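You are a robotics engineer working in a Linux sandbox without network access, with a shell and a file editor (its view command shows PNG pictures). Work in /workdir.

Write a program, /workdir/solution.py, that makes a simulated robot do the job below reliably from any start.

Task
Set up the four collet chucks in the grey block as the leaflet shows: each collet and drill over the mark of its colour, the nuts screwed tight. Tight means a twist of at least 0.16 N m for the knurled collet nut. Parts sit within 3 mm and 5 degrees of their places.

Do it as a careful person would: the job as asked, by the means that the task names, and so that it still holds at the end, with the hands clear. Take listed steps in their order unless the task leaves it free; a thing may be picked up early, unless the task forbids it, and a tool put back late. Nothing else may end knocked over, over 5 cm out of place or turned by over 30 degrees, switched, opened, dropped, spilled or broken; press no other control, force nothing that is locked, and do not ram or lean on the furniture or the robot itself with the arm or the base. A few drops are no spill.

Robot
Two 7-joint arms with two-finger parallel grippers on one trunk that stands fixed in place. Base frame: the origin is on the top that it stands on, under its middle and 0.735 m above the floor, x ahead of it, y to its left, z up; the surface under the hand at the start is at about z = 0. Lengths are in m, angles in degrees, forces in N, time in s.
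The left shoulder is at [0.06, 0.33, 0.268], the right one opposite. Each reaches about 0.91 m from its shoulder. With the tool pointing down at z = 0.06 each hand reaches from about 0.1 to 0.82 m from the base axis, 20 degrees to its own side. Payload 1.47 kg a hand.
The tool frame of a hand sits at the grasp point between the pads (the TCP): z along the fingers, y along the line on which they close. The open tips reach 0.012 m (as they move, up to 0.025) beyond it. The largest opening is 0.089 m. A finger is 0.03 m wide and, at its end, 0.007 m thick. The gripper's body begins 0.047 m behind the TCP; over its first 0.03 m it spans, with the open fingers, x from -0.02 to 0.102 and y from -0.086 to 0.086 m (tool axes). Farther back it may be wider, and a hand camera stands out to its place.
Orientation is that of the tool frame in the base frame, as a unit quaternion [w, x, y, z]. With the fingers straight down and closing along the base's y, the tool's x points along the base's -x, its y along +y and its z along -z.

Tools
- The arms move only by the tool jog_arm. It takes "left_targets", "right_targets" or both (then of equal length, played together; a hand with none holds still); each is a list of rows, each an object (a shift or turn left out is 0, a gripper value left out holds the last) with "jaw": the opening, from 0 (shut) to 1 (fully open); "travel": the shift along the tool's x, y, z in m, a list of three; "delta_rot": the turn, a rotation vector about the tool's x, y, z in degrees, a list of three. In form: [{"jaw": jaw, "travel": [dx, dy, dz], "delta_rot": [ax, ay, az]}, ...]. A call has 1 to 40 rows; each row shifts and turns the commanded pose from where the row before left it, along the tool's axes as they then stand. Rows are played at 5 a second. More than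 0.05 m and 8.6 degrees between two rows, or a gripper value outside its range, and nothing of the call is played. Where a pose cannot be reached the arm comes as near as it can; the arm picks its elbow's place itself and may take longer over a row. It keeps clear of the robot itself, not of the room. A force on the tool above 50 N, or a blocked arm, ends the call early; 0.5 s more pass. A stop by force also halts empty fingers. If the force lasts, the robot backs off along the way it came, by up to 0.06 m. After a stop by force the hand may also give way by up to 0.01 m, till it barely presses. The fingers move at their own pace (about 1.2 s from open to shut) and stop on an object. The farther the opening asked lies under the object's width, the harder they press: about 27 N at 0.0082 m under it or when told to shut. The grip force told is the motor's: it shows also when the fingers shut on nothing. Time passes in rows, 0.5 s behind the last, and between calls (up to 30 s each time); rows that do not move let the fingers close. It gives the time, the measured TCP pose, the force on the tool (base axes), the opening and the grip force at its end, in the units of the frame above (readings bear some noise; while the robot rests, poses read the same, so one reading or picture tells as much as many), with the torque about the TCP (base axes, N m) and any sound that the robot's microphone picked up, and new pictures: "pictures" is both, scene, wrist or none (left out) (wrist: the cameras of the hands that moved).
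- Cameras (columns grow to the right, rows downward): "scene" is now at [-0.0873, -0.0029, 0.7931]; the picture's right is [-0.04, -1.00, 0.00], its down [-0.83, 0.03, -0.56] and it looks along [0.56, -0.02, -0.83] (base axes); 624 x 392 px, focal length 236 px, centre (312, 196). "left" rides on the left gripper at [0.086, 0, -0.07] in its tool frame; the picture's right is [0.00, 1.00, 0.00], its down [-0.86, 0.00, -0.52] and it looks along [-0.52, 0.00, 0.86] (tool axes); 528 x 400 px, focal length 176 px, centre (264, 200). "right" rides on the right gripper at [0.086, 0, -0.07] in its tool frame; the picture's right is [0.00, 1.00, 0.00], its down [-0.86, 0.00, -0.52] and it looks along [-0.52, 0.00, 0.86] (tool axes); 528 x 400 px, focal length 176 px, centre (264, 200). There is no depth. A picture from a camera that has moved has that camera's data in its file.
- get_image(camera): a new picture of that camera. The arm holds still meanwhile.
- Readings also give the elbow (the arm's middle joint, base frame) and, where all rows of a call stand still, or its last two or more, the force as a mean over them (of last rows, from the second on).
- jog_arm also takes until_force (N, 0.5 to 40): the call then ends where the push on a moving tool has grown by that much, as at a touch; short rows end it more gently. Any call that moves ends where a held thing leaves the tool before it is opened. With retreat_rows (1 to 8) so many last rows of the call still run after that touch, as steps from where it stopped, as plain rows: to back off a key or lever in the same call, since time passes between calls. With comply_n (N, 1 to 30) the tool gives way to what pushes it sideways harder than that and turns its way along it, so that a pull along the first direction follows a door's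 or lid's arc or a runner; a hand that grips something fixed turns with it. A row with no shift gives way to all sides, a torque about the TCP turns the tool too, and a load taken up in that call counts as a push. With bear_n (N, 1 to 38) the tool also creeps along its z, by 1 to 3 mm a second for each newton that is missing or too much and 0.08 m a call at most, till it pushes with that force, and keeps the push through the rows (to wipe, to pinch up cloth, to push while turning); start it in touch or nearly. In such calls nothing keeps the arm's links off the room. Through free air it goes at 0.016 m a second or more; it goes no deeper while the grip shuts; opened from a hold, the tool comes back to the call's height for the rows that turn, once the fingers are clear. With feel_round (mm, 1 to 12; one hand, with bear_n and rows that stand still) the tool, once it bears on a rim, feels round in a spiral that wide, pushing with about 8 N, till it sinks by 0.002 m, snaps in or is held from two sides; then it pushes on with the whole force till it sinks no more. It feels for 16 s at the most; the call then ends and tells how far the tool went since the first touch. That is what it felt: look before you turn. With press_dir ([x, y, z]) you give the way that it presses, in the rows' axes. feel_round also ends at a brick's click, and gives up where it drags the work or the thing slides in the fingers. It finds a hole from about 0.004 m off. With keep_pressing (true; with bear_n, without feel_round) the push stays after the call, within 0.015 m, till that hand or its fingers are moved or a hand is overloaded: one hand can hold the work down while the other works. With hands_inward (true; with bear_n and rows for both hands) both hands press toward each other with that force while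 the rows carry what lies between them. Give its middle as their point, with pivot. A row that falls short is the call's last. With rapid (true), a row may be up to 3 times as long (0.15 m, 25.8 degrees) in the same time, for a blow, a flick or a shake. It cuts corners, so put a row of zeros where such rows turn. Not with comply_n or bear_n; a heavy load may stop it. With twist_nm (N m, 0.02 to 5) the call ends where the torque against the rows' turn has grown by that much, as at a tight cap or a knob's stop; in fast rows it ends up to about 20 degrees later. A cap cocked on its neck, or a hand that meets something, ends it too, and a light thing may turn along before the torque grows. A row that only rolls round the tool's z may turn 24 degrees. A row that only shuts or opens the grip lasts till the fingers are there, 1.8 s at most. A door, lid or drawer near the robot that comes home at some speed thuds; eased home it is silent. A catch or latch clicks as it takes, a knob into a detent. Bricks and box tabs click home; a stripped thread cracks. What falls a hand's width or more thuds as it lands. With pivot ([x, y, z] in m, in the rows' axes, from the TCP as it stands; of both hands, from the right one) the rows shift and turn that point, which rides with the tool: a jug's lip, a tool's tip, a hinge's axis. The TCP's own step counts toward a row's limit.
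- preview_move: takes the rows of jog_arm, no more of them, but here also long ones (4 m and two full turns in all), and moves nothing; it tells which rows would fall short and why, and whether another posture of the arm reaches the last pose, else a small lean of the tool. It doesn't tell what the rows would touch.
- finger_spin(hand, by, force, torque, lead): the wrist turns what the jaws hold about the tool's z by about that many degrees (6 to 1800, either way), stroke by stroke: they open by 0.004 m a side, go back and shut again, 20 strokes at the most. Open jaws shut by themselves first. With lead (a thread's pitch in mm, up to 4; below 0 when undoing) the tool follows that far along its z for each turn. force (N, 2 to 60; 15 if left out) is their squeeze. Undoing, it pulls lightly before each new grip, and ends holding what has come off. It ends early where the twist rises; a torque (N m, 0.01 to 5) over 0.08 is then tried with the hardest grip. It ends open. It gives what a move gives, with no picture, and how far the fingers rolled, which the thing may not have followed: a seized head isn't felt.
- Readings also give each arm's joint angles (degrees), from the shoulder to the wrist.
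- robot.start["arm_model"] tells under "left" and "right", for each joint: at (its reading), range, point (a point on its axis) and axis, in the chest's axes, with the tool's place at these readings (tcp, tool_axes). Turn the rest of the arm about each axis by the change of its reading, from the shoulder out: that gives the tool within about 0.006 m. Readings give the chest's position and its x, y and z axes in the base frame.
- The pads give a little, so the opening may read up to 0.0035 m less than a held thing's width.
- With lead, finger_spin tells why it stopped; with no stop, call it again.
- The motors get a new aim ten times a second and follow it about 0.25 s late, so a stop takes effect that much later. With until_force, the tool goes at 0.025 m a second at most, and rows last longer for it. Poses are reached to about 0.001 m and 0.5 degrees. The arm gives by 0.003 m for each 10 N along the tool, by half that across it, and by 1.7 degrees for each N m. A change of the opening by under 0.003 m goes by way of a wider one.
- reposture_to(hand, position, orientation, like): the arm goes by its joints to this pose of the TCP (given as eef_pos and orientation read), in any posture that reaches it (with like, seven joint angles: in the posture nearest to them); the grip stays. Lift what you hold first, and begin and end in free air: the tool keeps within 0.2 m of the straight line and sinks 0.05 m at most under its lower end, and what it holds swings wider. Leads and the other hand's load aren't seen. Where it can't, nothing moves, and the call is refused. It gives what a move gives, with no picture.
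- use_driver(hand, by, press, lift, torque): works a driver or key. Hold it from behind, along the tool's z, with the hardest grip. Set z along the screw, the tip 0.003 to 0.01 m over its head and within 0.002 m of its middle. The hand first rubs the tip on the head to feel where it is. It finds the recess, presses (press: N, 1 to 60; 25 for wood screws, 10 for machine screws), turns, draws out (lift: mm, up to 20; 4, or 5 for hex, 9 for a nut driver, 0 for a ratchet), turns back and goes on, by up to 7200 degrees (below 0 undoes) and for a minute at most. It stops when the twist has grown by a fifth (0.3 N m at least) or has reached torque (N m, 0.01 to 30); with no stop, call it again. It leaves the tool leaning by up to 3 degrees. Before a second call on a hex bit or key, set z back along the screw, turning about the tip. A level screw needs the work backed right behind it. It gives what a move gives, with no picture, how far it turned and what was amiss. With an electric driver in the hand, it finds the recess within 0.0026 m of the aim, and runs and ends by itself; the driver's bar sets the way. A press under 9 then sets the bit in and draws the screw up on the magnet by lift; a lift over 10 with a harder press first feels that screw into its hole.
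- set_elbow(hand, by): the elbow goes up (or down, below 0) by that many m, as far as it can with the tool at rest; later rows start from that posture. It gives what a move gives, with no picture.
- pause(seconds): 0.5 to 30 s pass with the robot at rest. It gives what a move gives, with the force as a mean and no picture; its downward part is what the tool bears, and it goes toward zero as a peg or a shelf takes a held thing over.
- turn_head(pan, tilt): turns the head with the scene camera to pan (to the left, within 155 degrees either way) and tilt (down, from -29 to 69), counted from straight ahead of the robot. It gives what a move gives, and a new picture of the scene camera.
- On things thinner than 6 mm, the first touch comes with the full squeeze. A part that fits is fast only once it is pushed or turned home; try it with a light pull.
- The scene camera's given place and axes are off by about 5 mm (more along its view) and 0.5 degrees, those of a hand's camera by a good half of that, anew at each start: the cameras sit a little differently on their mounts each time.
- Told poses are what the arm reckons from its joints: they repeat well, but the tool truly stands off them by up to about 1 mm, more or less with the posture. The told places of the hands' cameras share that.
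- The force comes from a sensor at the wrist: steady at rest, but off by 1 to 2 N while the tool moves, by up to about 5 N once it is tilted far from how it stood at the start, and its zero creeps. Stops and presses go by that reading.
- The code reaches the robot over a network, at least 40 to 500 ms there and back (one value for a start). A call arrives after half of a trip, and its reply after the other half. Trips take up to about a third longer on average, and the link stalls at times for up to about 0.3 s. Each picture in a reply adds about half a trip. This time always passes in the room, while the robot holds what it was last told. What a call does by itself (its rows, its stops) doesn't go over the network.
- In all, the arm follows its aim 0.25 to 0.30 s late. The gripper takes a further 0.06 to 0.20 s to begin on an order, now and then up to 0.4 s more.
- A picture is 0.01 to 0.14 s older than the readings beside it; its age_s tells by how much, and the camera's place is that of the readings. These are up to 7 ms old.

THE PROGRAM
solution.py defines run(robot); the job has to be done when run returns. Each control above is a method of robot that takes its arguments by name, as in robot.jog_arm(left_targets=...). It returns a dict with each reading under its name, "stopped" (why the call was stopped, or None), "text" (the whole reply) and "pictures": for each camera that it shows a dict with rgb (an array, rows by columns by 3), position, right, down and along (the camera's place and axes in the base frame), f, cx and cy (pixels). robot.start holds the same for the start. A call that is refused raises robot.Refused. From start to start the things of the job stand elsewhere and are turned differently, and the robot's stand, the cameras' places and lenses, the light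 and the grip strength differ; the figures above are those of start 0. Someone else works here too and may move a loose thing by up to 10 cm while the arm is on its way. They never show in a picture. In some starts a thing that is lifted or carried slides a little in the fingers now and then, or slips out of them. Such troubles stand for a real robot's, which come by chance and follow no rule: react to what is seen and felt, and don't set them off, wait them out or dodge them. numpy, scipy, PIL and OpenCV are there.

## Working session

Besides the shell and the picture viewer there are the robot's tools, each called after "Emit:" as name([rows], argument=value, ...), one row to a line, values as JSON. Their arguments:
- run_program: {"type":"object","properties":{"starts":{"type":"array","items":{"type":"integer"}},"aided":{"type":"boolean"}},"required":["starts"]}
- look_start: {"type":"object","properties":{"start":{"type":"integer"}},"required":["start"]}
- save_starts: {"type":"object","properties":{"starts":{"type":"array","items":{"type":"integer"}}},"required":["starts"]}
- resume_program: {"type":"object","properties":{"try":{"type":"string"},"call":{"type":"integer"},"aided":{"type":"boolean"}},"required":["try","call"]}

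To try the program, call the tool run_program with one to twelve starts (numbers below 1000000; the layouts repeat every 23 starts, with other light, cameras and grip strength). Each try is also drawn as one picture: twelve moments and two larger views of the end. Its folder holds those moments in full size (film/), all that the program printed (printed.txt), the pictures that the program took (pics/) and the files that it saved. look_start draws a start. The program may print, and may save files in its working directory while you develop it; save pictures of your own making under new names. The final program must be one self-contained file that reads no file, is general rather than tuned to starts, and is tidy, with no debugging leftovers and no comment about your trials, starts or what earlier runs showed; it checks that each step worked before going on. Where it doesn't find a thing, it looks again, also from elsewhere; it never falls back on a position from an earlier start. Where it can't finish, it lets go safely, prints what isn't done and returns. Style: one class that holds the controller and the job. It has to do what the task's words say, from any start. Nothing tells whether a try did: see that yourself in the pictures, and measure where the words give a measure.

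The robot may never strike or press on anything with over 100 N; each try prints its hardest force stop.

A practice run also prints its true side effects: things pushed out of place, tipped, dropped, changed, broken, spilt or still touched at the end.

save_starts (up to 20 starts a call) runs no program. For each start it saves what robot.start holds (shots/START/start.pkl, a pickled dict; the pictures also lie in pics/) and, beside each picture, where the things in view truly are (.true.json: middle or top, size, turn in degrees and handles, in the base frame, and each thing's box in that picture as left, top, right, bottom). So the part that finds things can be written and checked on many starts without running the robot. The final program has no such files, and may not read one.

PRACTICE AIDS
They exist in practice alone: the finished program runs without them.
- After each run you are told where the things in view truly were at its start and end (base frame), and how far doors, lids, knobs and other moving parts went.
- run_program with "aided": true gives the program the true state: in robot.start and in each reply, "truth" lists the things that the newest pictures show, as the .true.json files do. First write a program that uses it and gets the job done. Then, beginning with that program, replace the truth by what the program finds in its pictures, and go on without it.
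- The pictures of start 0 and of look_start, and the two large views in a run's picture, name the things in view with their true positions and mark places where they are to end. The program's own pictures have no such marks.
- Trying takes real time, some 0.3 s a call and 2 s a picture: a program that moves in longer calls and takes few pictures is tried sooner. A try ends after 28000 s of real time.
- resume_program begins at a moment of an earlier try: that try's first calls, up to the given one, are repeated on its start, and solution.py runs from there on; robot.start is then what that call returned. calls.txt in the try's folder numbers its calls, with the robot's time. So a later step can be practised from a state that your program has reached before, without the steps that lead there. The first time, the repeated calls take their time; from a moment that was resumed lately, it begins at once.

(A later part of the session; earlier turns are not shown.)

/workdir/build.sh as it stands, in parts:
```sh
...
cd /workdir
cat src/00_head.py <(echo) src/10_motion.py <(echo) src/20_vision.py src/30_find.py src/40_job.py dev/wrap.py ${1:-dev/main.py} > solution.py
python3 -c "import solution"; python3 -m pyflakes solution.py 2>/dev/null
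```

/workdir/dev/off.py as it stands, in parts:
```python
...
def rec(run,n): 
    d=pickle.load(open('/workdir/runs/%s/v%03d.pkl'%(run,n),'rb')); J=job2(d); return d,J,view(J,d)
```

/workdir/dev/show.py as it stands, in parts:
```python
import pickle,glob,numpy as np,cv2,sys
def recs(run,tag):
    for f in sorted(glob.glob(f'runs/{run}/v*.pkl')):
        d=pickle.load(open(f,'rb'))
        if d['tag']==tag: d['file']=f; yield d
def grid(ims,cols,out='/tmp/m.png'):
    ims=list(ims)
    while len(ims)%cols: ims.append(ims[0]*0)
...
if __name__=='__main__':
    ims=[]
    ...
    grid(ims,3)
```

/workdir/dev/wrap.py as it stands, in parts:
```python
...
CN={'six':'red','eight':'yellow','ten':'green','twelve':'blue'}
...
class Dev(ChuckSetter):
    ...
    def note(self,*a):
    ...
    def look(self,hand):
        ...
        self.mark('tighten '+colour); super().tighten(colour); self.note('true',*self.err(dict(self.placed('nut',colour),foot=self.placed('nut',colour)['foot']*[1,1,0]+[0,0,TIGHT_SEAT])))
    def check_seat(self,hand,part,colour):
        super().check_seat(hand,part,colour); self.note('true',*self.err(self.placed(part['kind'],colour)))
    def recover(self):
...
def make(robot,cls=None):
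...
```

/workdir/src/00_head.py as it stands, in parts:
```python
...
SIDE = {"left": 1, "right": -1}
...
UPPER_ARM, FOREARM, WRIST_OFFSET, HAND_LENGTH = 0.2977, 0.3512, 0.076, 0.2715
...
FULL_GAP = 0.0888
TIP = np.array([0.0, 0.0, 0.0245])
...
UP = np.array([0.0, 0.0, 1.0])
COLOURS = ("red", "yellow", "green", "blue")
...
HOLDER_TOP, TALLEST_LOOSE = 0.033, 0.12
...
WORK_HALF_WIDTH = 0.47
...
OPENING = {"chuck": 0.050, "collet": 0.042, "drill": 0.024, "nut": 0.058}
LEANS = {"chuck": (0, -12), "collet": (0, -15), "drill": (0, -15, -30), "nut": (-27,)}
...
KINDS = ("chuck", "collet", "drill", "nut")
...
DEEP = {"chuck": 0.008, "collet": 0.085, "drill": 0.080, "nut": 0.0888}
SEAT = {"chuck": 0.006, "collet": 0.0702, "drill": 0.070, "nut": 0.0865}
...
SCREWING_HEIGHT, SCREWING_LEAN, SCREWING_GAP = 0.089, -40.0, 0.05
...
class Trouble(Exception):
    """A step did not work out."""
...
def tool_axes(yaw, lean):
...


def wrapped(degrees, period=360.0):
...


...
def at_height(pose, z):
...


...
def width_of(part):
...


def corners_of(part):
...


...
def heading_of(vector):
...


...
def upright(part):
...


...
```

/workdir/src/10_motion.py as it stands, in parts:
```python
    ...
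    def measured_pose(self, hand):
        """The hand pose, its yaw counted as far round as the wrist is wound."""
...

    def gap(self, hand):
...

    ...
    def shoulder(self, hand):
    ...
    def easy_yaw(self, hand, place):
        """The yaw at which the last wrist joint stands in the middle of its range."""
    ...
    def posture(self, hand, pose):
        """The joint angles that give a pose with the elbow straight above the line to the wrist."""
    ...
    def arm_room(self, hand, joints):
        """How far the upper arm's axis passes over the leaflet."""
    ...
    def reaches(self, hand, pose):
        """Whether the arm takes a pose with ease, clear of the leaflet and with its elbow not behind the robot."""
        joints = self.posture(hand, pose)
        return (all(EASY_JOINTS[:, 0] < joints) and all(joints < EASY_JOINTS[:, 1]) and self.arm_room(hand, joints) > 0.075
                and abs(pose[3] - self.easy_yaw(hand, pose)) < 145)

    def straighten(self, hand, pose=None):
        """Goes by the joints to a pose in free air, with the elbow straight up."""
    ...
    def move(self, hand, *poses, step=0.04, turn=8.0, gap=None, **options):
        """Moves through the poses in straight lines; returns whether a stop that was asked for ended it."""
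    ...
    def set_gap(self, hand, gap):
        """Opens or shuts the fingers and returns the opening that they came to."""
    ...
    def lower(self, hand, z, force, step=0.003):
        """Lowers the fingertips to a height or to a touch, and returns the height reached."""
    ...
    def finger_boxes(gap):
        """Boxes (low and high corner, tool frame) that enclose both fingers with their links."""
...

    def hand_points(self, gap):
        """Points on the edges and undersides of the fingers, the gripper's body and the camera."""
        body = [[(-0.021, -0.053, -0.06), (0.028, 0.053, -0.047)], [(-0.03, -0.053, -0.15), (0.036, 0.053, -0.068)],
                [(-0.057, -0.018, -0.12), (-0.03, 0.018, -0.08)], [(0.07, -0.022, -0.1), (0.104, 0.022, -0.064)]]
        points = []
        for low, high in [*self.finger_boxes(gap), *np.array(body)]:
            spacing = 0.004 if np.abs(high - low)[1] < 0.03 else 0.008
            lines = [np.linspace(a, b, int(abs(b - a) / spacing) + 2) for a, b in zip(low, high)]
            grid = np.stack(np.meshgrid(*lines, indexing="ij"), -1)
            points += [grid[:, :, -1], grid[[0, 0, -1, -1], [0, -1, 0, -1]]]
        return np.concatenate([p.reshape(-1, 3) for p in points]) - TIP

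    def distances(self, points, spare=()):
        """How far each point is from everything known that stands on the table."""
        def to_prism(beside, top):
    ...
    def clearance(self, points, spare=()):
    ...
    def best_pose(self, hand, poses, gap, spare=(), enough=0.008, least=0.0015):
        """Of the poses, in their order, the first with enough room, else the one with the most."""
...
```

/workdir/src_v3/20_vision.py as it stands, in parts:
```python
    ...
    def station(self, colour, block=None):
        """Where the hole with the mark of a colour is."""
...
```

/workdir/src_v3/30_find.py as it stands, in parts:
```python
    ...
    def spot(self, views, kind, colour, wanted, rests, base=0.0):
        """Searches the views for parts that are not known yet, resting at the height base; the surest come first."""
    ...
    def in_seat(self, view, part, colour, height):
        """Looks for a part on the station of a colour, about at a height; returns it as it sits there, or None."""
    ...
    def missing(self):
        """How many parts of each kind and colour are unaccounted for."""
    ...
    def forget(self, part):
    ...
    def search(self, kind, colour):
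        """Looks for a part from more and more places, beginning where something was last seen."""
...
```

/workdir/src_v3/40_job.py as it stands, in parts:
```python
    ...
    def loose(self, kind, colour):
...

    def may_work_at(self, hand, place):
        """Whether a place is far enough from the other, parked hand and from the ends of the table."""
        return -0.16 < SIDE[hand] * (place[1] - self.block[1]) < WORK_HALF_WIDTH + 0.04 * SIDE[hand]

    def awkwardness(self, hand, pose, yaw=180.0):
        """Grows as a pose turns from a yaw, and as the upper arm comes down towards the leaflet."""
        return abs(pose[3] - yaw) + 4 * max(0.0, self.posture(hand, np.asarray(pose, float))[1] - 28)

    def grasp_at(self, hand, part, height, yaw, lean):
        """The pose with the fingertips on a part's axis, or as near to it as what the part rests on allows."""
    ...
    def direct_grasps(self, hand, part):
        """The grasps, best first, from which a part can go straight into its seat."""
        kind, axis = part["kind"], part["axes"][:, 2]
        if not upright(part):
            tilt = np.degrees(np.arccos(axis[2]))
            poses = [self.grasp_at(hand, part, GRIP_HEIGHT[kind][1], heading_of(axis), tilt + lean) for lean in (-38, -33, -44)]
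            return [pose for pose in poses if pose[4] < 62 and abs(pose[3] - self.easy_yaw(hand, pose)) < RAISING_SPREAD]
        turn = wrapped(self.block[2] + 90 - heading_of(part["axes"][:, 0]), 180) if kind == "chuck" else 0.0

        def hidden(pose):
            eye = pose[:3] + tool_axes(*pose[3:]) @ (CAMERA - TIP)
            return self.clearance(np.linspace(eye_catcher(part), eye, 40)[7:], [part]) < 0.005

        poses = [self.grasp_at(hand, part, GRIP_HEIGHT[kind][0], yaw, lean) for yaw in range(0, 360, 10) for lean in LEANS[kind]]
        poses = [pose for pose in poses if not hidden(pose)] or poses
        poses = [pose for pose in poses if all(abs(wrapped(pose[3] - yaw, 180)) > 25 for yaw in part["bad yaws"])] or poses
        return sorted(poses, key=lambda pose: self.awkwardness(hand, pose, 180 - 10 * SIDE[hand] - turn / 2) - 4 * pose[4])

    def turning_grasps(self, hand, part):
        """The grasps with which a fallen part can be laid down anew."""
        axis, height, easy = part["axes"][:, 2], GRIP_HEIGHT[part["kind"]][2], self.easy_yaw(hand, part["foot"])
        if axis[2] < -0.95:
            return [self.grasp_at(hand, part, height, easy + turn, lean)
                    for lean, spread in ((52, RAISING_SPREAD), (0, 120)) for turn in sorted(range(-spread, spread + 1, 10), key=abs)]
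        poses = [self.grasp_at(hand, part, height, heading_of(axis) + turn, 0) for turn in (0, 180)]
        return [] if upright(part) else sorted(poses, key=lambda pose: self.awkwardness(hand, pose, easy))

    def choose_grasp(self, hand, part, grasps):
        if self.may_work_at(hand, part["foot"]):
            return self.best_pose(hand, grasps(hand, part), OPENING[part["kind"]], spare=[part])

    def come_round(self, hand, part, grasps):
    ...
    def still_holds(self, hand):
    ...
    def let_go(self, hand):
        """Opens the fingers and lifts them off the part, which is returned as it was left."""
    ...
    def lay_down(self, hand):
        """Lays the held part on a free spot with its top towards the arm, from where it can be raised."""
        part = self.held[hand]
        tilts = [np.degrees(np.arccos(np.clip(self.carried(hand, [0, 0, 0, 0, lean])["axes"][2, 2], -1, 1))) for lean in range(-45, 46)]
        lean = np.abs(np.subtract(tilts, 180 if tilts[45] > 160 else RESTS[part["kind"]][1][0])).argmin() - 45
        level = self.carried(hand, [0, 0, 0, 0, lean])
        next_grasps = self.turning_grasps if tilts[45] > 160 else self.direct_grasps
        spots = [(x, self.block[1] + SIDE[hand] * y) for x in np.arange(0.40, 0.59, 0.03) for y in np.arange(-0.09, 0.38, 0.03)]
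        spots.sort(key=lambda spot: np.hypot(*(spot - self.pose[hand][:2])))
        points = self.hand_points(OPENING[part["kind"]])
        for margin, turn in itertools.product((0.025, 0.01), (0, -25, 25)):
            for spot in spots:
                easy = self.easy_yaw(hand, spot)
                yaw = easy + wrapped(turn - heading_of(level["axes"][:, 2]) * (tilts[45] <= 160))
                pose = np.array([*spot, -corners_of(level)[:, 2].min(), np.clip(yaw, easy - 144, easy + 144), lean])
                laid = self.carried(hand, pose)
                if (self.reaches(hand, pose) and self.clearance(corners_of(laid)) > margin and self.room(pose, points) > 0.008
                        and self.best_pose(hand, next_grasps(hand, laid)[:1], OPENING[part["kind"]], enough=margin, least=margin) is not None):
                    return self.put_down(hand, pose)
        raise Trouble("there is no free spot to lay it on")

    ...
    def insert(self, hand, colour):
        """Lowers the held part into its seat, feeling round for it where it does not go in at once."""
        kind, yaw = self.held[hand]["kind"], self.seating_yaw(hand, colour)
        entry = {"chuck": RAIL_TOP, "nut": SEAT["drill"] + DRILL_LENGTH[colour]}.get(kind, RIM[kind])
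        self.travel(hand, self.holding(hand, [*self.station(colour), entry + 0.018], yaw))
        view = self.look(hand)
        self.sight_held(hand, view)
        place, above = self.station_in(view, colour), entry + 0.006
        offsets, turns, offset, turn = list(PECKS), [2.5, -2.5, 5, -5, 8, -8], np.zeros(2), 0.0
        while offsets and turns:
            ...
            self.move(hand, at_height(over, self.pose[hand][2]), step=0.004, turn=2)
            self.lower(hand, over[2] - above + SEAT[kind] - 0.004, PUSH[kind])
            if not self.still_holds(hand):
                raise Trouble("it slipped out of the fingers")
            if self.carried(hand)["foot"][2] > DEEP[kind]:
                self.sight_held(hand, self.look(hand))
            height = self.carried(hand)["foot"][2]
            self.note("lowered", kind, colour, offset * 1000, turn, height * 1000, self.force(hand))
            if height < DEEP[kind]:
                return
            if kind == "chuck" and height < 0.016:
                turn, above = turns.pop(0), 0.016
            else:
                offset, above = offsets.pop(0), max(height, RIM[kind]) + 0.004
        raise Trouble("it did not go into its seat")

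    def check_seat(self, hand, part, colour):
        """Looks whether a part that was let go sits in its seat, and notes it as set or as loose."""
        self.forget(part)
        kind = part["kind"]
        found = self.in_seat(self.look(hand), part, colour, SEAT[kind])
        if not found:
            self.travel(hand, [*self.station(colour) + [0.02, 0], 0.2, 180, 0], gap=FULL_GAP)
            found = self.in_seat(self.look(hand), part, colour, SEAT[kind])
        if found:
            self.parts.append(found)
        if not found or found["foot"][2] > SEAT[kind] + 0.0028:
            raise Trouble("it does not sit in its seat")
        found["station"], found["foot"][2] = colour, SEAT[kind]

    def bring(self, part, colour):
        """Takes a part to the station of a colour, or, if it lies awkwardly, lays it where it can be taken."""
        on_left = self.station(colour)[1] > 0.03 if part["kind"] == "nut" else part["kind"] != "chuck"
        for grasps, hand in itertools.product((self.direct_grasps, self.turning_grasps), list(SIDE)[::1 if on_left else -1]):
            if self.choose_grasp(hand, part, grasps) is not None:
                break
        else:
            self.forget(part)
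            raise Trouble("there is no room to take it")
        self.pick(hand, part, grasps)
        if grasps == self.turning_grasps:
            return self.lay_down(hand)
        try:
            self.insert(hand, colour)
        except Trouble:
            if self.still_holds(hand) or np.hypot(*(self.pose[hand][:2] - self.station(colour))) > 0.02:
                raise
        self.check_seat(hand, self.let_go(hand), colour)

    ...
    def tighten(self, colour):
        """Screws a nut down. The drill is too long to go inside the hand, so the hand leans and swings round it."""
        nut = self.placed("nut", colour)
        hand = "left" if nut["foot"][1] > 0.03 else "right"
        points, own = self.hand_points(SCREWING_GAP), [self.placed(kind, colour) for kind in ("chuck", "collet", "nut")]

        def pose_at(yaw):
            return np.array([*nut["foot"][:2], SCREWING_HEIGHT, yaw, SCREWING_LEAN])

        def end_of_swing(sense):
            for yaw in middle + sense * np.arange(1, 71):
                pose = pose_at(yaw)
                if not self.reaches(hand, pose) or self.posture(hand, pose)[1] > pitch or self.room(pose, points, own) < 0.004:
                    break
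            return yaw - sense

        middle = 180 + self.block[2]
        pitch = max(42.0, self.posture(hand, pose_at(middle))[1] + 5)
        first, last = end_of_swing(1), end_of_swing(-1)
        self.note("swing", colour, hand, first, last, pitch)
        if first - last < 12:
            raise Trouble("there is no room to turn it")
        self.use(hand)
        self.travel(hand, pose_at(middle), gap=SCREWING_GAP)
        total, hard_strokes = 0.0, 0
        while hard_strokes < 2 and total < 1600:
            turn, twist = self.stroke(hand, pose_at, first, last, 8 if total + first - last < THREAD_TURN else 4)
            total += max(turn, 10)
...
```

```bash
cd /workdir && python3 - <<'E'
def sub(f,*pairs):
    s=open(f).read()
    for a,b in pairs:
        assert s.count(a)==1,(f,a,s.count(a))
        s=s.replace(a,b)
    open(f,'w').write(s)
open('dev/ed.py','w').write('''def sub(f,*pairs):
    f='/workdir/'+f; s=open(f).read()
    for a,b in pairs:
        assert s.count(a)==1,(f,a,s.count(a))
        s=s.replace(a,b)
    open(f,'w').write(s)
def method(f,name,new):
    import re
    f='/workdir/'+f; s=open(f).read()
    a=s.index('    def %s('%name); m=re.search(r'\\n\\n    (def |@|# ---)',s[a:]); b=a+m.start()+1 if m else len(s)
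    open(f,'w').write(s[:a]+new.lstrip('\\n')+s[b:] if new else s[:a]+s[b+1:])
''')
exec(open('dev/ed.py').read())
sub('src/10_motion.py',("self.arm_room(hand, joints) > 0.075","self.arm_room(hand, joints) > 0.066"))
method('src/10_motion.py','hand_points','''
    def hand_points(self, gap):
        """Points on the edges, undersides and backs of the fingers, the gripper's body, the camera and the wrist."""
        body = [[(-0.021, -0.053, -0.06), (0.028, 0.053, -0.047)], [(-0.03, -0.053, -0.15), (0.036, 0.053, -0.068)],
                [(-0.057, -0.018, -0.12), (-0.03, 0.018, -0.08)], [(0.07, -0.022, -0.1), (0.104, 0.022, -0.064)],
                [(-0.045, -0.04, -0.29), (0.045, 0.04, -0.155)]]
        points = []
        for low, high in [*self.finger_boxes(gap), *np.array(body)]:
            wide = np.abs(high - low)[1] > 0.03
            lines = [np.linspace(a, b, int(abs(b - a) / (0.008 if wide else 0.004)) + 2) for a, b in zip(low, high)]
            grid = np.stack(np.meshgrid(*lines, indexing="ij"), -1)
            points += [grid[:, :, -1], grid[[0, 0, -1, -1], [0, -1, 0, -1]], grid[:int(wide), :, ::2]]
        return np.concatenate([p.reshape(-1, 3) for p in points]) - TIP
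''')
method('src/10_motion.py','travel','''
    def safe_height(self, hand, stages, gap, by_joints):
        """How high the fingertips must be for the hand and what it holds to pass through four poses."""
        points = self.hand_points(max(self.gap(hand), gap or 0))[::3]
        if self.held[hand]:
            points = np.concatenate([points, corners_of(self.held[hand]["grip"])])
        legs = [np.linspace(a, b, int(np.linalg.norm((b - a) / [0.012, 0.012, 1, 10, 10])) + 2) for a, b in zip(stages, stages[1:])]
        if by_joints:
            ends = (legs[1][[0, -1], :2] - self.shoulder(hand)[:2]) @ [1, 1j]
            arc = np.linspace(*np.abs(ends), len(legs[1])) * np.exp(1j * np.linspace(*np.angle(ends), len(legs[1])))
            legs[1][:, :2] = self.shoulder(hand)[:2] + np.column_stack([arc.real, arc.imag])
        swept = np.concatenate([at_height(pose, 0)[:3] + points @ tool_axes(*pose[3:]).T for leg in legs for pose in leg])
        height = max(pose[2] for pose in stages)
        while self.clearance(swept + height * UP) < (0.025 if by_joints else 0.014) and height < 0.33:
            height += 0.006
        return height

    def travel(self, hand, goal, gap=None):
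        """Goes up, across and down to a pose. A lean that raises the camera is taken up and given up on the spot."""
        start, goal, part = self.pose[hand], np.asarray(goal, float), self.held[hand]
        stages = [start, np.append(start[:4], min(start[4], 0)), np.append(goal[:4], min(goal[4], 0)), goal]
        far = np.linalg.norm((goal - start)[:2]) > 0.05
        height = self.safe_height(hand, stages, gap, by_joints=far and not part)
        up, leaving, arriving, over = (at_height(pose, height) for pose in stages)
        step = 0.025 if part else 0.04
        if part or not far:
            self.move(hand, up, leaving, arriving, step=step)
        elif np.abs(leaving - start).max() > 0.001:
            self.move(hand, up, leaving)
        if far and (not part or abs(self.state[hand + "_joint angles"][2]) > 15):
            self.straighten(hand, arriving)
        if goal[4] > 0:
            self.move(hand, over)
        if gap and abs(gap - self.gap(hand)) > 0.003:
            self.set_gap(hand, gap)
        if height > max(goal[2], TALLEST_LOOSE) + 0.001:
            self.move(hand, at_height(goal, max(goal[2], TALLEST_LOOSE)), step=step)
        if self.pose[hand][2] > goal[2] + 0.001 and self.lower(hand, goal[2], 6, step=0.005) > goal[2] + 0.004:
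            raise Trouble("the %s hand met something on its way down" % hand)
''')
J='src/40_job.py'
method(J,'may_work_at','''
    def may_work_at(self, hand, pose):
        """Whether fingertips and wrist keep away from the other, parked hand and from the ends of the table."""
        tip, wrist = SIDE[hand] * (pose[1] - self.block[1] - np.array([0, HAND_LENGTH]) * tool_axes(*pose[3:])[1, 2])
        return min(tip, wrist) > -0.18 and max(tip, wrist - 0.04) < WORK_HALF_WIDTH + 0.04 * SIDE[hand]
''')
method(J,'awkwardness','''
    def strain(self, hand, pose):
        """Grows as the upper arm comes down, and steeply as it nears the leaflet."""
        joints = self.posture(hand, np.asarray(pose, float))
        return 4 * max(0.0, joints[1] - 28) + 6000 * max(0.0, 0.09 - self.arm_room(hand, joints))

    def awkwardness(self, hand, pose, yaw=180.0):
        return abs(pose[3] - yaw) + self.strain(hand, pose)

    def handiest(self, places, lean):
        """Both hands, first the one that reaches some places with less strain."""
        return sorted(SIDE, key=lambda hand: max(self.strain(hand, [x, y, 0.06, 180, lean]) - SIDE[hand] * y for x, y in places))
''')
sub(J,("return [pose for pose in poses if pose[4] < 62 and abs(pose[3] - self.easy_yaw(hand, pose)) < RAISING_SPREAD]","return [pose for pose in poses if pose[4] < 62]"),
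('''            return [self.grasp_at(hand, part, height, easy + turn, lean)
                    for lean, spread in ((52, RAISING_SPREAD), (0, 120)) for turn in sorted(range(-spread, spread + 1, 10), key=abs)]
''','''            turns = sorted(range(-120, 121, 10), key=lambda turn: abs(abs(turn) - 90))
            return [self.grasp_at(hand, part, height, easy + turn, lean) for lean in (52, 0) for turn in turns]
'''),
('''        if self.may_work_at(hand, part["foot"]):
            return self.best_pose(hand, grasps(hand, part), OPENING[part["kind"]], spare=[part])
''','''        poses = [pose for pose in grasps(hand, part) if self.may_work_at(hand, pose)]
        return self.best_pose(hand, poses, OPENING[part["kind"]], spare=[part], **room)
'''),("def choose_grasp(self, hand, part, grasps):","def choose_grasp(self, hand, part, grasps, **room):"),
("with its top towards the arm, from where","across the arm's direction, from where"),
("itertools.product((0.025, 0.01), (0, -25, 25)):\n            for spot in spots:","itertools.product((0.025, 0.01), (80, 100, 65)):\n            for spot, sense in itertools.product(spots, (-1, 1)):"),
("wrapped(turn - heading_of(level","wrapped(sense * turn - heading_of(level"),
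('''self.best_pose(hand, next_grasps(hand, laid)[:1], OPENING[part["kind"]], enough=margin, least=margin) is not None''','''self.choose_grasp(hand, laid, next_grasps, enough=margin, least=margin) is not None'''),
('''        on_left = self.station(colour)[1] > 0.03 if part["kind"] == "nut" else part["kind"] != "chuck"
''','''        hands = self.handiest([part["foot"][:2], self.station(colour)], LEANS[part["kind"]][0])
'''),("list(SIDE)[::1 if on_left else -1]","hands"),
('''        hand = "left" if nut["foot"][1] > 0.03 else "right"
''','''        hand = self.handiest([nut["foot"][:2]], SCREWING_LEAN)[0]
'''),
("self.posture(hand, pose)[1] > pitch or","self.strain(hand, pose) > most or"),
("pitch = max(42.0, self.posture(hand, pose_at(middle))[1] + 5)","most = self.strain(hand, pose_at(middle)) + 60"),
("first, last, pitch)","first, last, most)"))
method(J,'check_seat','''
    def check_seat(self, hand, part, colour):
        """Looks whether a part that was let go sits in its seat, and notes it as set or as loose."""
        self.forget(part)
        seat = SEAT[part["kind"]]
        found = self.in_seat(self.look(hand), part, colour, seat)
        for yaw in (180, 180 - 50 * SIDE[hand]):
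            if not found:
                self.travel(hand, [*self.station(colour) + [0.02, 0], 0.2, yaw, 0], gap=FULL_GAP)
                found = self.in_seat(self.look(hand), part, colour, seat)
        if found:
            self.parts.append(found)
        if not found or not (part["felt its seat"] or found["foot"][2] < seat + 0.0028):
            raise Trouble("it does not sit in its seat")
        found["station"], found["foot"][2] = colour, seat
''')
sub(J,('''            if height < DEEP[kind]:
                return
''','''            if height < DEEP[kind]:
                return abs(height - SEAT[kind]) < 0.0015
'''),('''feeling round for it where it does not go in at once."""''','''feeling round for it if need be; returns whether it was felt to bottom."""'''),
('''            self.insert(hand, colour)
        except Trouble:
            if self.still_holds(hand) or np.hypot(*(self.pose[hand][:2] - self.station(colour))) > 0.02:
                raise
        self.check_seat(hand, self.let_go(hand), colour)''','''            bottomed = self.insert(hand, colour)
        except Trouble:
            if self.still_holds(hand) or np.hypot(*(self.pose[hand][:2] - self.station(colour))) > 0.02:
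                raise
            bottomed = False
        self.check_seat(hand, self.let_go(hand), colour, bottomed)'''),
('part["felt its seat"]','bottomed'),("def check_seat(self, hand, part, colour):","def check_seat(self, hand, part, colour, bottomed):"))
sub('dev/wrap.py',("def check_seat(self,hand,part,colour):","def check_seat(self,hand,part,colour,b):"),("super().check_seat(hand,part,colour)","super().check_seat(hand,part,colour,b)"))
E
cat > dev/m_drop.py <<'E'
class Drop(Dev):
    fuse=None; P=0.4; KINDS=KINDS
    def pick(self,hand,part,grasps):
        if not hasattr(self,'rng'): self.rng=np.random.default_rng(int(abs(sum(self.robot.start['left_joint angles'])*100+self.robot.start['pictures']['left']['f']*1000))); self.dropped=0
        self.fuse=None
        if upright(part) and part['kind'] in self.KINDS and self.rng.random()<self.P and not self.missing() and all(map(upright,self.parts)):
            self.fuse=int(self.rng.integers(2,20))
        super().pick(hand,part,grasps)
    def jog(self,hand,rows,**o):
        if self.fuse and self.held[hand] and not o and 'travel' in rows[0]:
            if self.fuse<=len(rows):
                k=self.fuse; self.fuse=None; p=self.held[hand]
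                rows=[dict(r) for r in rows[:k+1]]; rows[max(k-2,0)]['jaw']=(width_of(p)+0.003)/FULL_GAP
                super().jog(hand,rows); self.set_gap(hand,0)
                self.robot.pause(seconds=1.5); self.robot.get_image(camera='scene')
                T=[t for t in self.robot.truth if t['name'].split()[-1]==p['kind'] and CN.get(t['name'].split()[0])==p['colour']]
                self.note('DROP',p['kind'],p['colour'],self.measured_pose(hand)[:3]*1000,[(t['centre'],t['tilt']) for t in T if p['colour'] or t['tilt']>3])
                return 'stopped: the held thing left the tool; the commanded pose is now the measured one'
            self.fuse-=len(rows)
        return super().jog(hand,rows,**o)
    def tighten_all(self): pass
def run(robot):
    make(robot,Drop).run()
E
./build.sh dev/m_drop.py; python3 - <<'E'
exec(open('/workdir/dev/off.py').read())
d,J,v=rec('020_start121',79)
print(len(J.hand_points(0.04)))
p=[p for p in J.parts if not upright(p)][0]
t=time.time(); print(J.choose_grasp('left',p,J.direct_grasps),J.choose_grasp('left',p,J.turning_grasps),time.time()-t)
for run in glob.glob('/workdir/runs/020*'):
    d,J,v=rec(os.path.basename(run),30); print(J.block[1].round(2),J.leaflet[0][:2],[J.handiest([J.station(c)],-40)[0] for c in COLOURS],[J.handiest([J.station(c),p['foot'][:2]],-27)[0] for c,p in zip(COLOURS,sorted(J.loose('nut',None),key=lambda p:p['foot'][1]))])
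E
```

```text
1907Traceback (most recent call last):
  File "<stdin>", line 4, in <module>
IndexError: list index out of range
```

```bash
cd /workdir && python3 - <<'E'
exec(open('/workdir/dev/off.py').read())
d,J,v=rec('020_start121',80)
p=[p for p in J.parts if not upright(p)][0]
t=time.time(); print(J.choose_grasp('left',p,J.direct_grasps),J.choose_grasp('left',p,J.turning_grasps),time.time()-t)
for run in glob.glob('/workdir/runs/020*'):
    d,J,v=rec(os.path.basename(run),30); print(J.block[1].round(2),J.leaflet[0][:2],[J.handiest([J.station(c)],-40)[0] for c in COLOURS],[J.handiest([J.station(c),p['foot'][:2]],-27)[0] for c,p in zip(COLOURS,sorted(J.loose('nut',None),key=lambda p:p['foot'][1]))])
E
```

```text
[  0.5    0.36   0.01 284.66  43.71] [  0.5    0.36   0.   104.66   0.  ] 0.015488862991333008
0.04 [ 0.14 -0.04] ['right', 'left', 'left', 'left'] ['left', 'left', 'left', 'left']
0.04 [ 0.14 -0.05] ['right', 'left', 'left', 'left'] ['right', 'left', 'left', 'left']
0.04 [ 0.14 -0.02] ['right', 'left', 'left', 'left'] ['right', 'right', 'left', 'left']
0.04 [ 0.16 -0.04] ['right', 'left', 'left', 'left'] ['right', 'right', 'left', 'left']
-0.06 [0.13 0.02] ['right', 'right', 'right', 'left'] ['right', 'right', 'right', 'left']
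0.04 [0.13 0.01] ['right', 'left', 'left', 'left'] ['right', 'right', 'left', 'left']
0.04 [0.17 0.01] ['right', 'left', 'left', 'left'] ['right', 'right', 'left', 'left']
0.04 [0.17 0.04] ['right', 'right', 'left', 'left'] ['right', 'right', 'left', 'left']
0.04 [0.19 0.1 ] ['right', 'left', 'left', 'left'] ['right', 'right', 'left', 'left']
0.04 [ 0.18 -0.05] ['right', 'left', 'left', 'left'] ['right', 'left', 'left', 'left']
-0.06 [0.15 0.05] ['right', 'right', 'right', 'left'] ['right', 'right', 'right', 'right']
0.04 [ 0.13 -0.02] ['right', 'left', 'left', 'left'] ['right', 'right', 'left', 'left']
```

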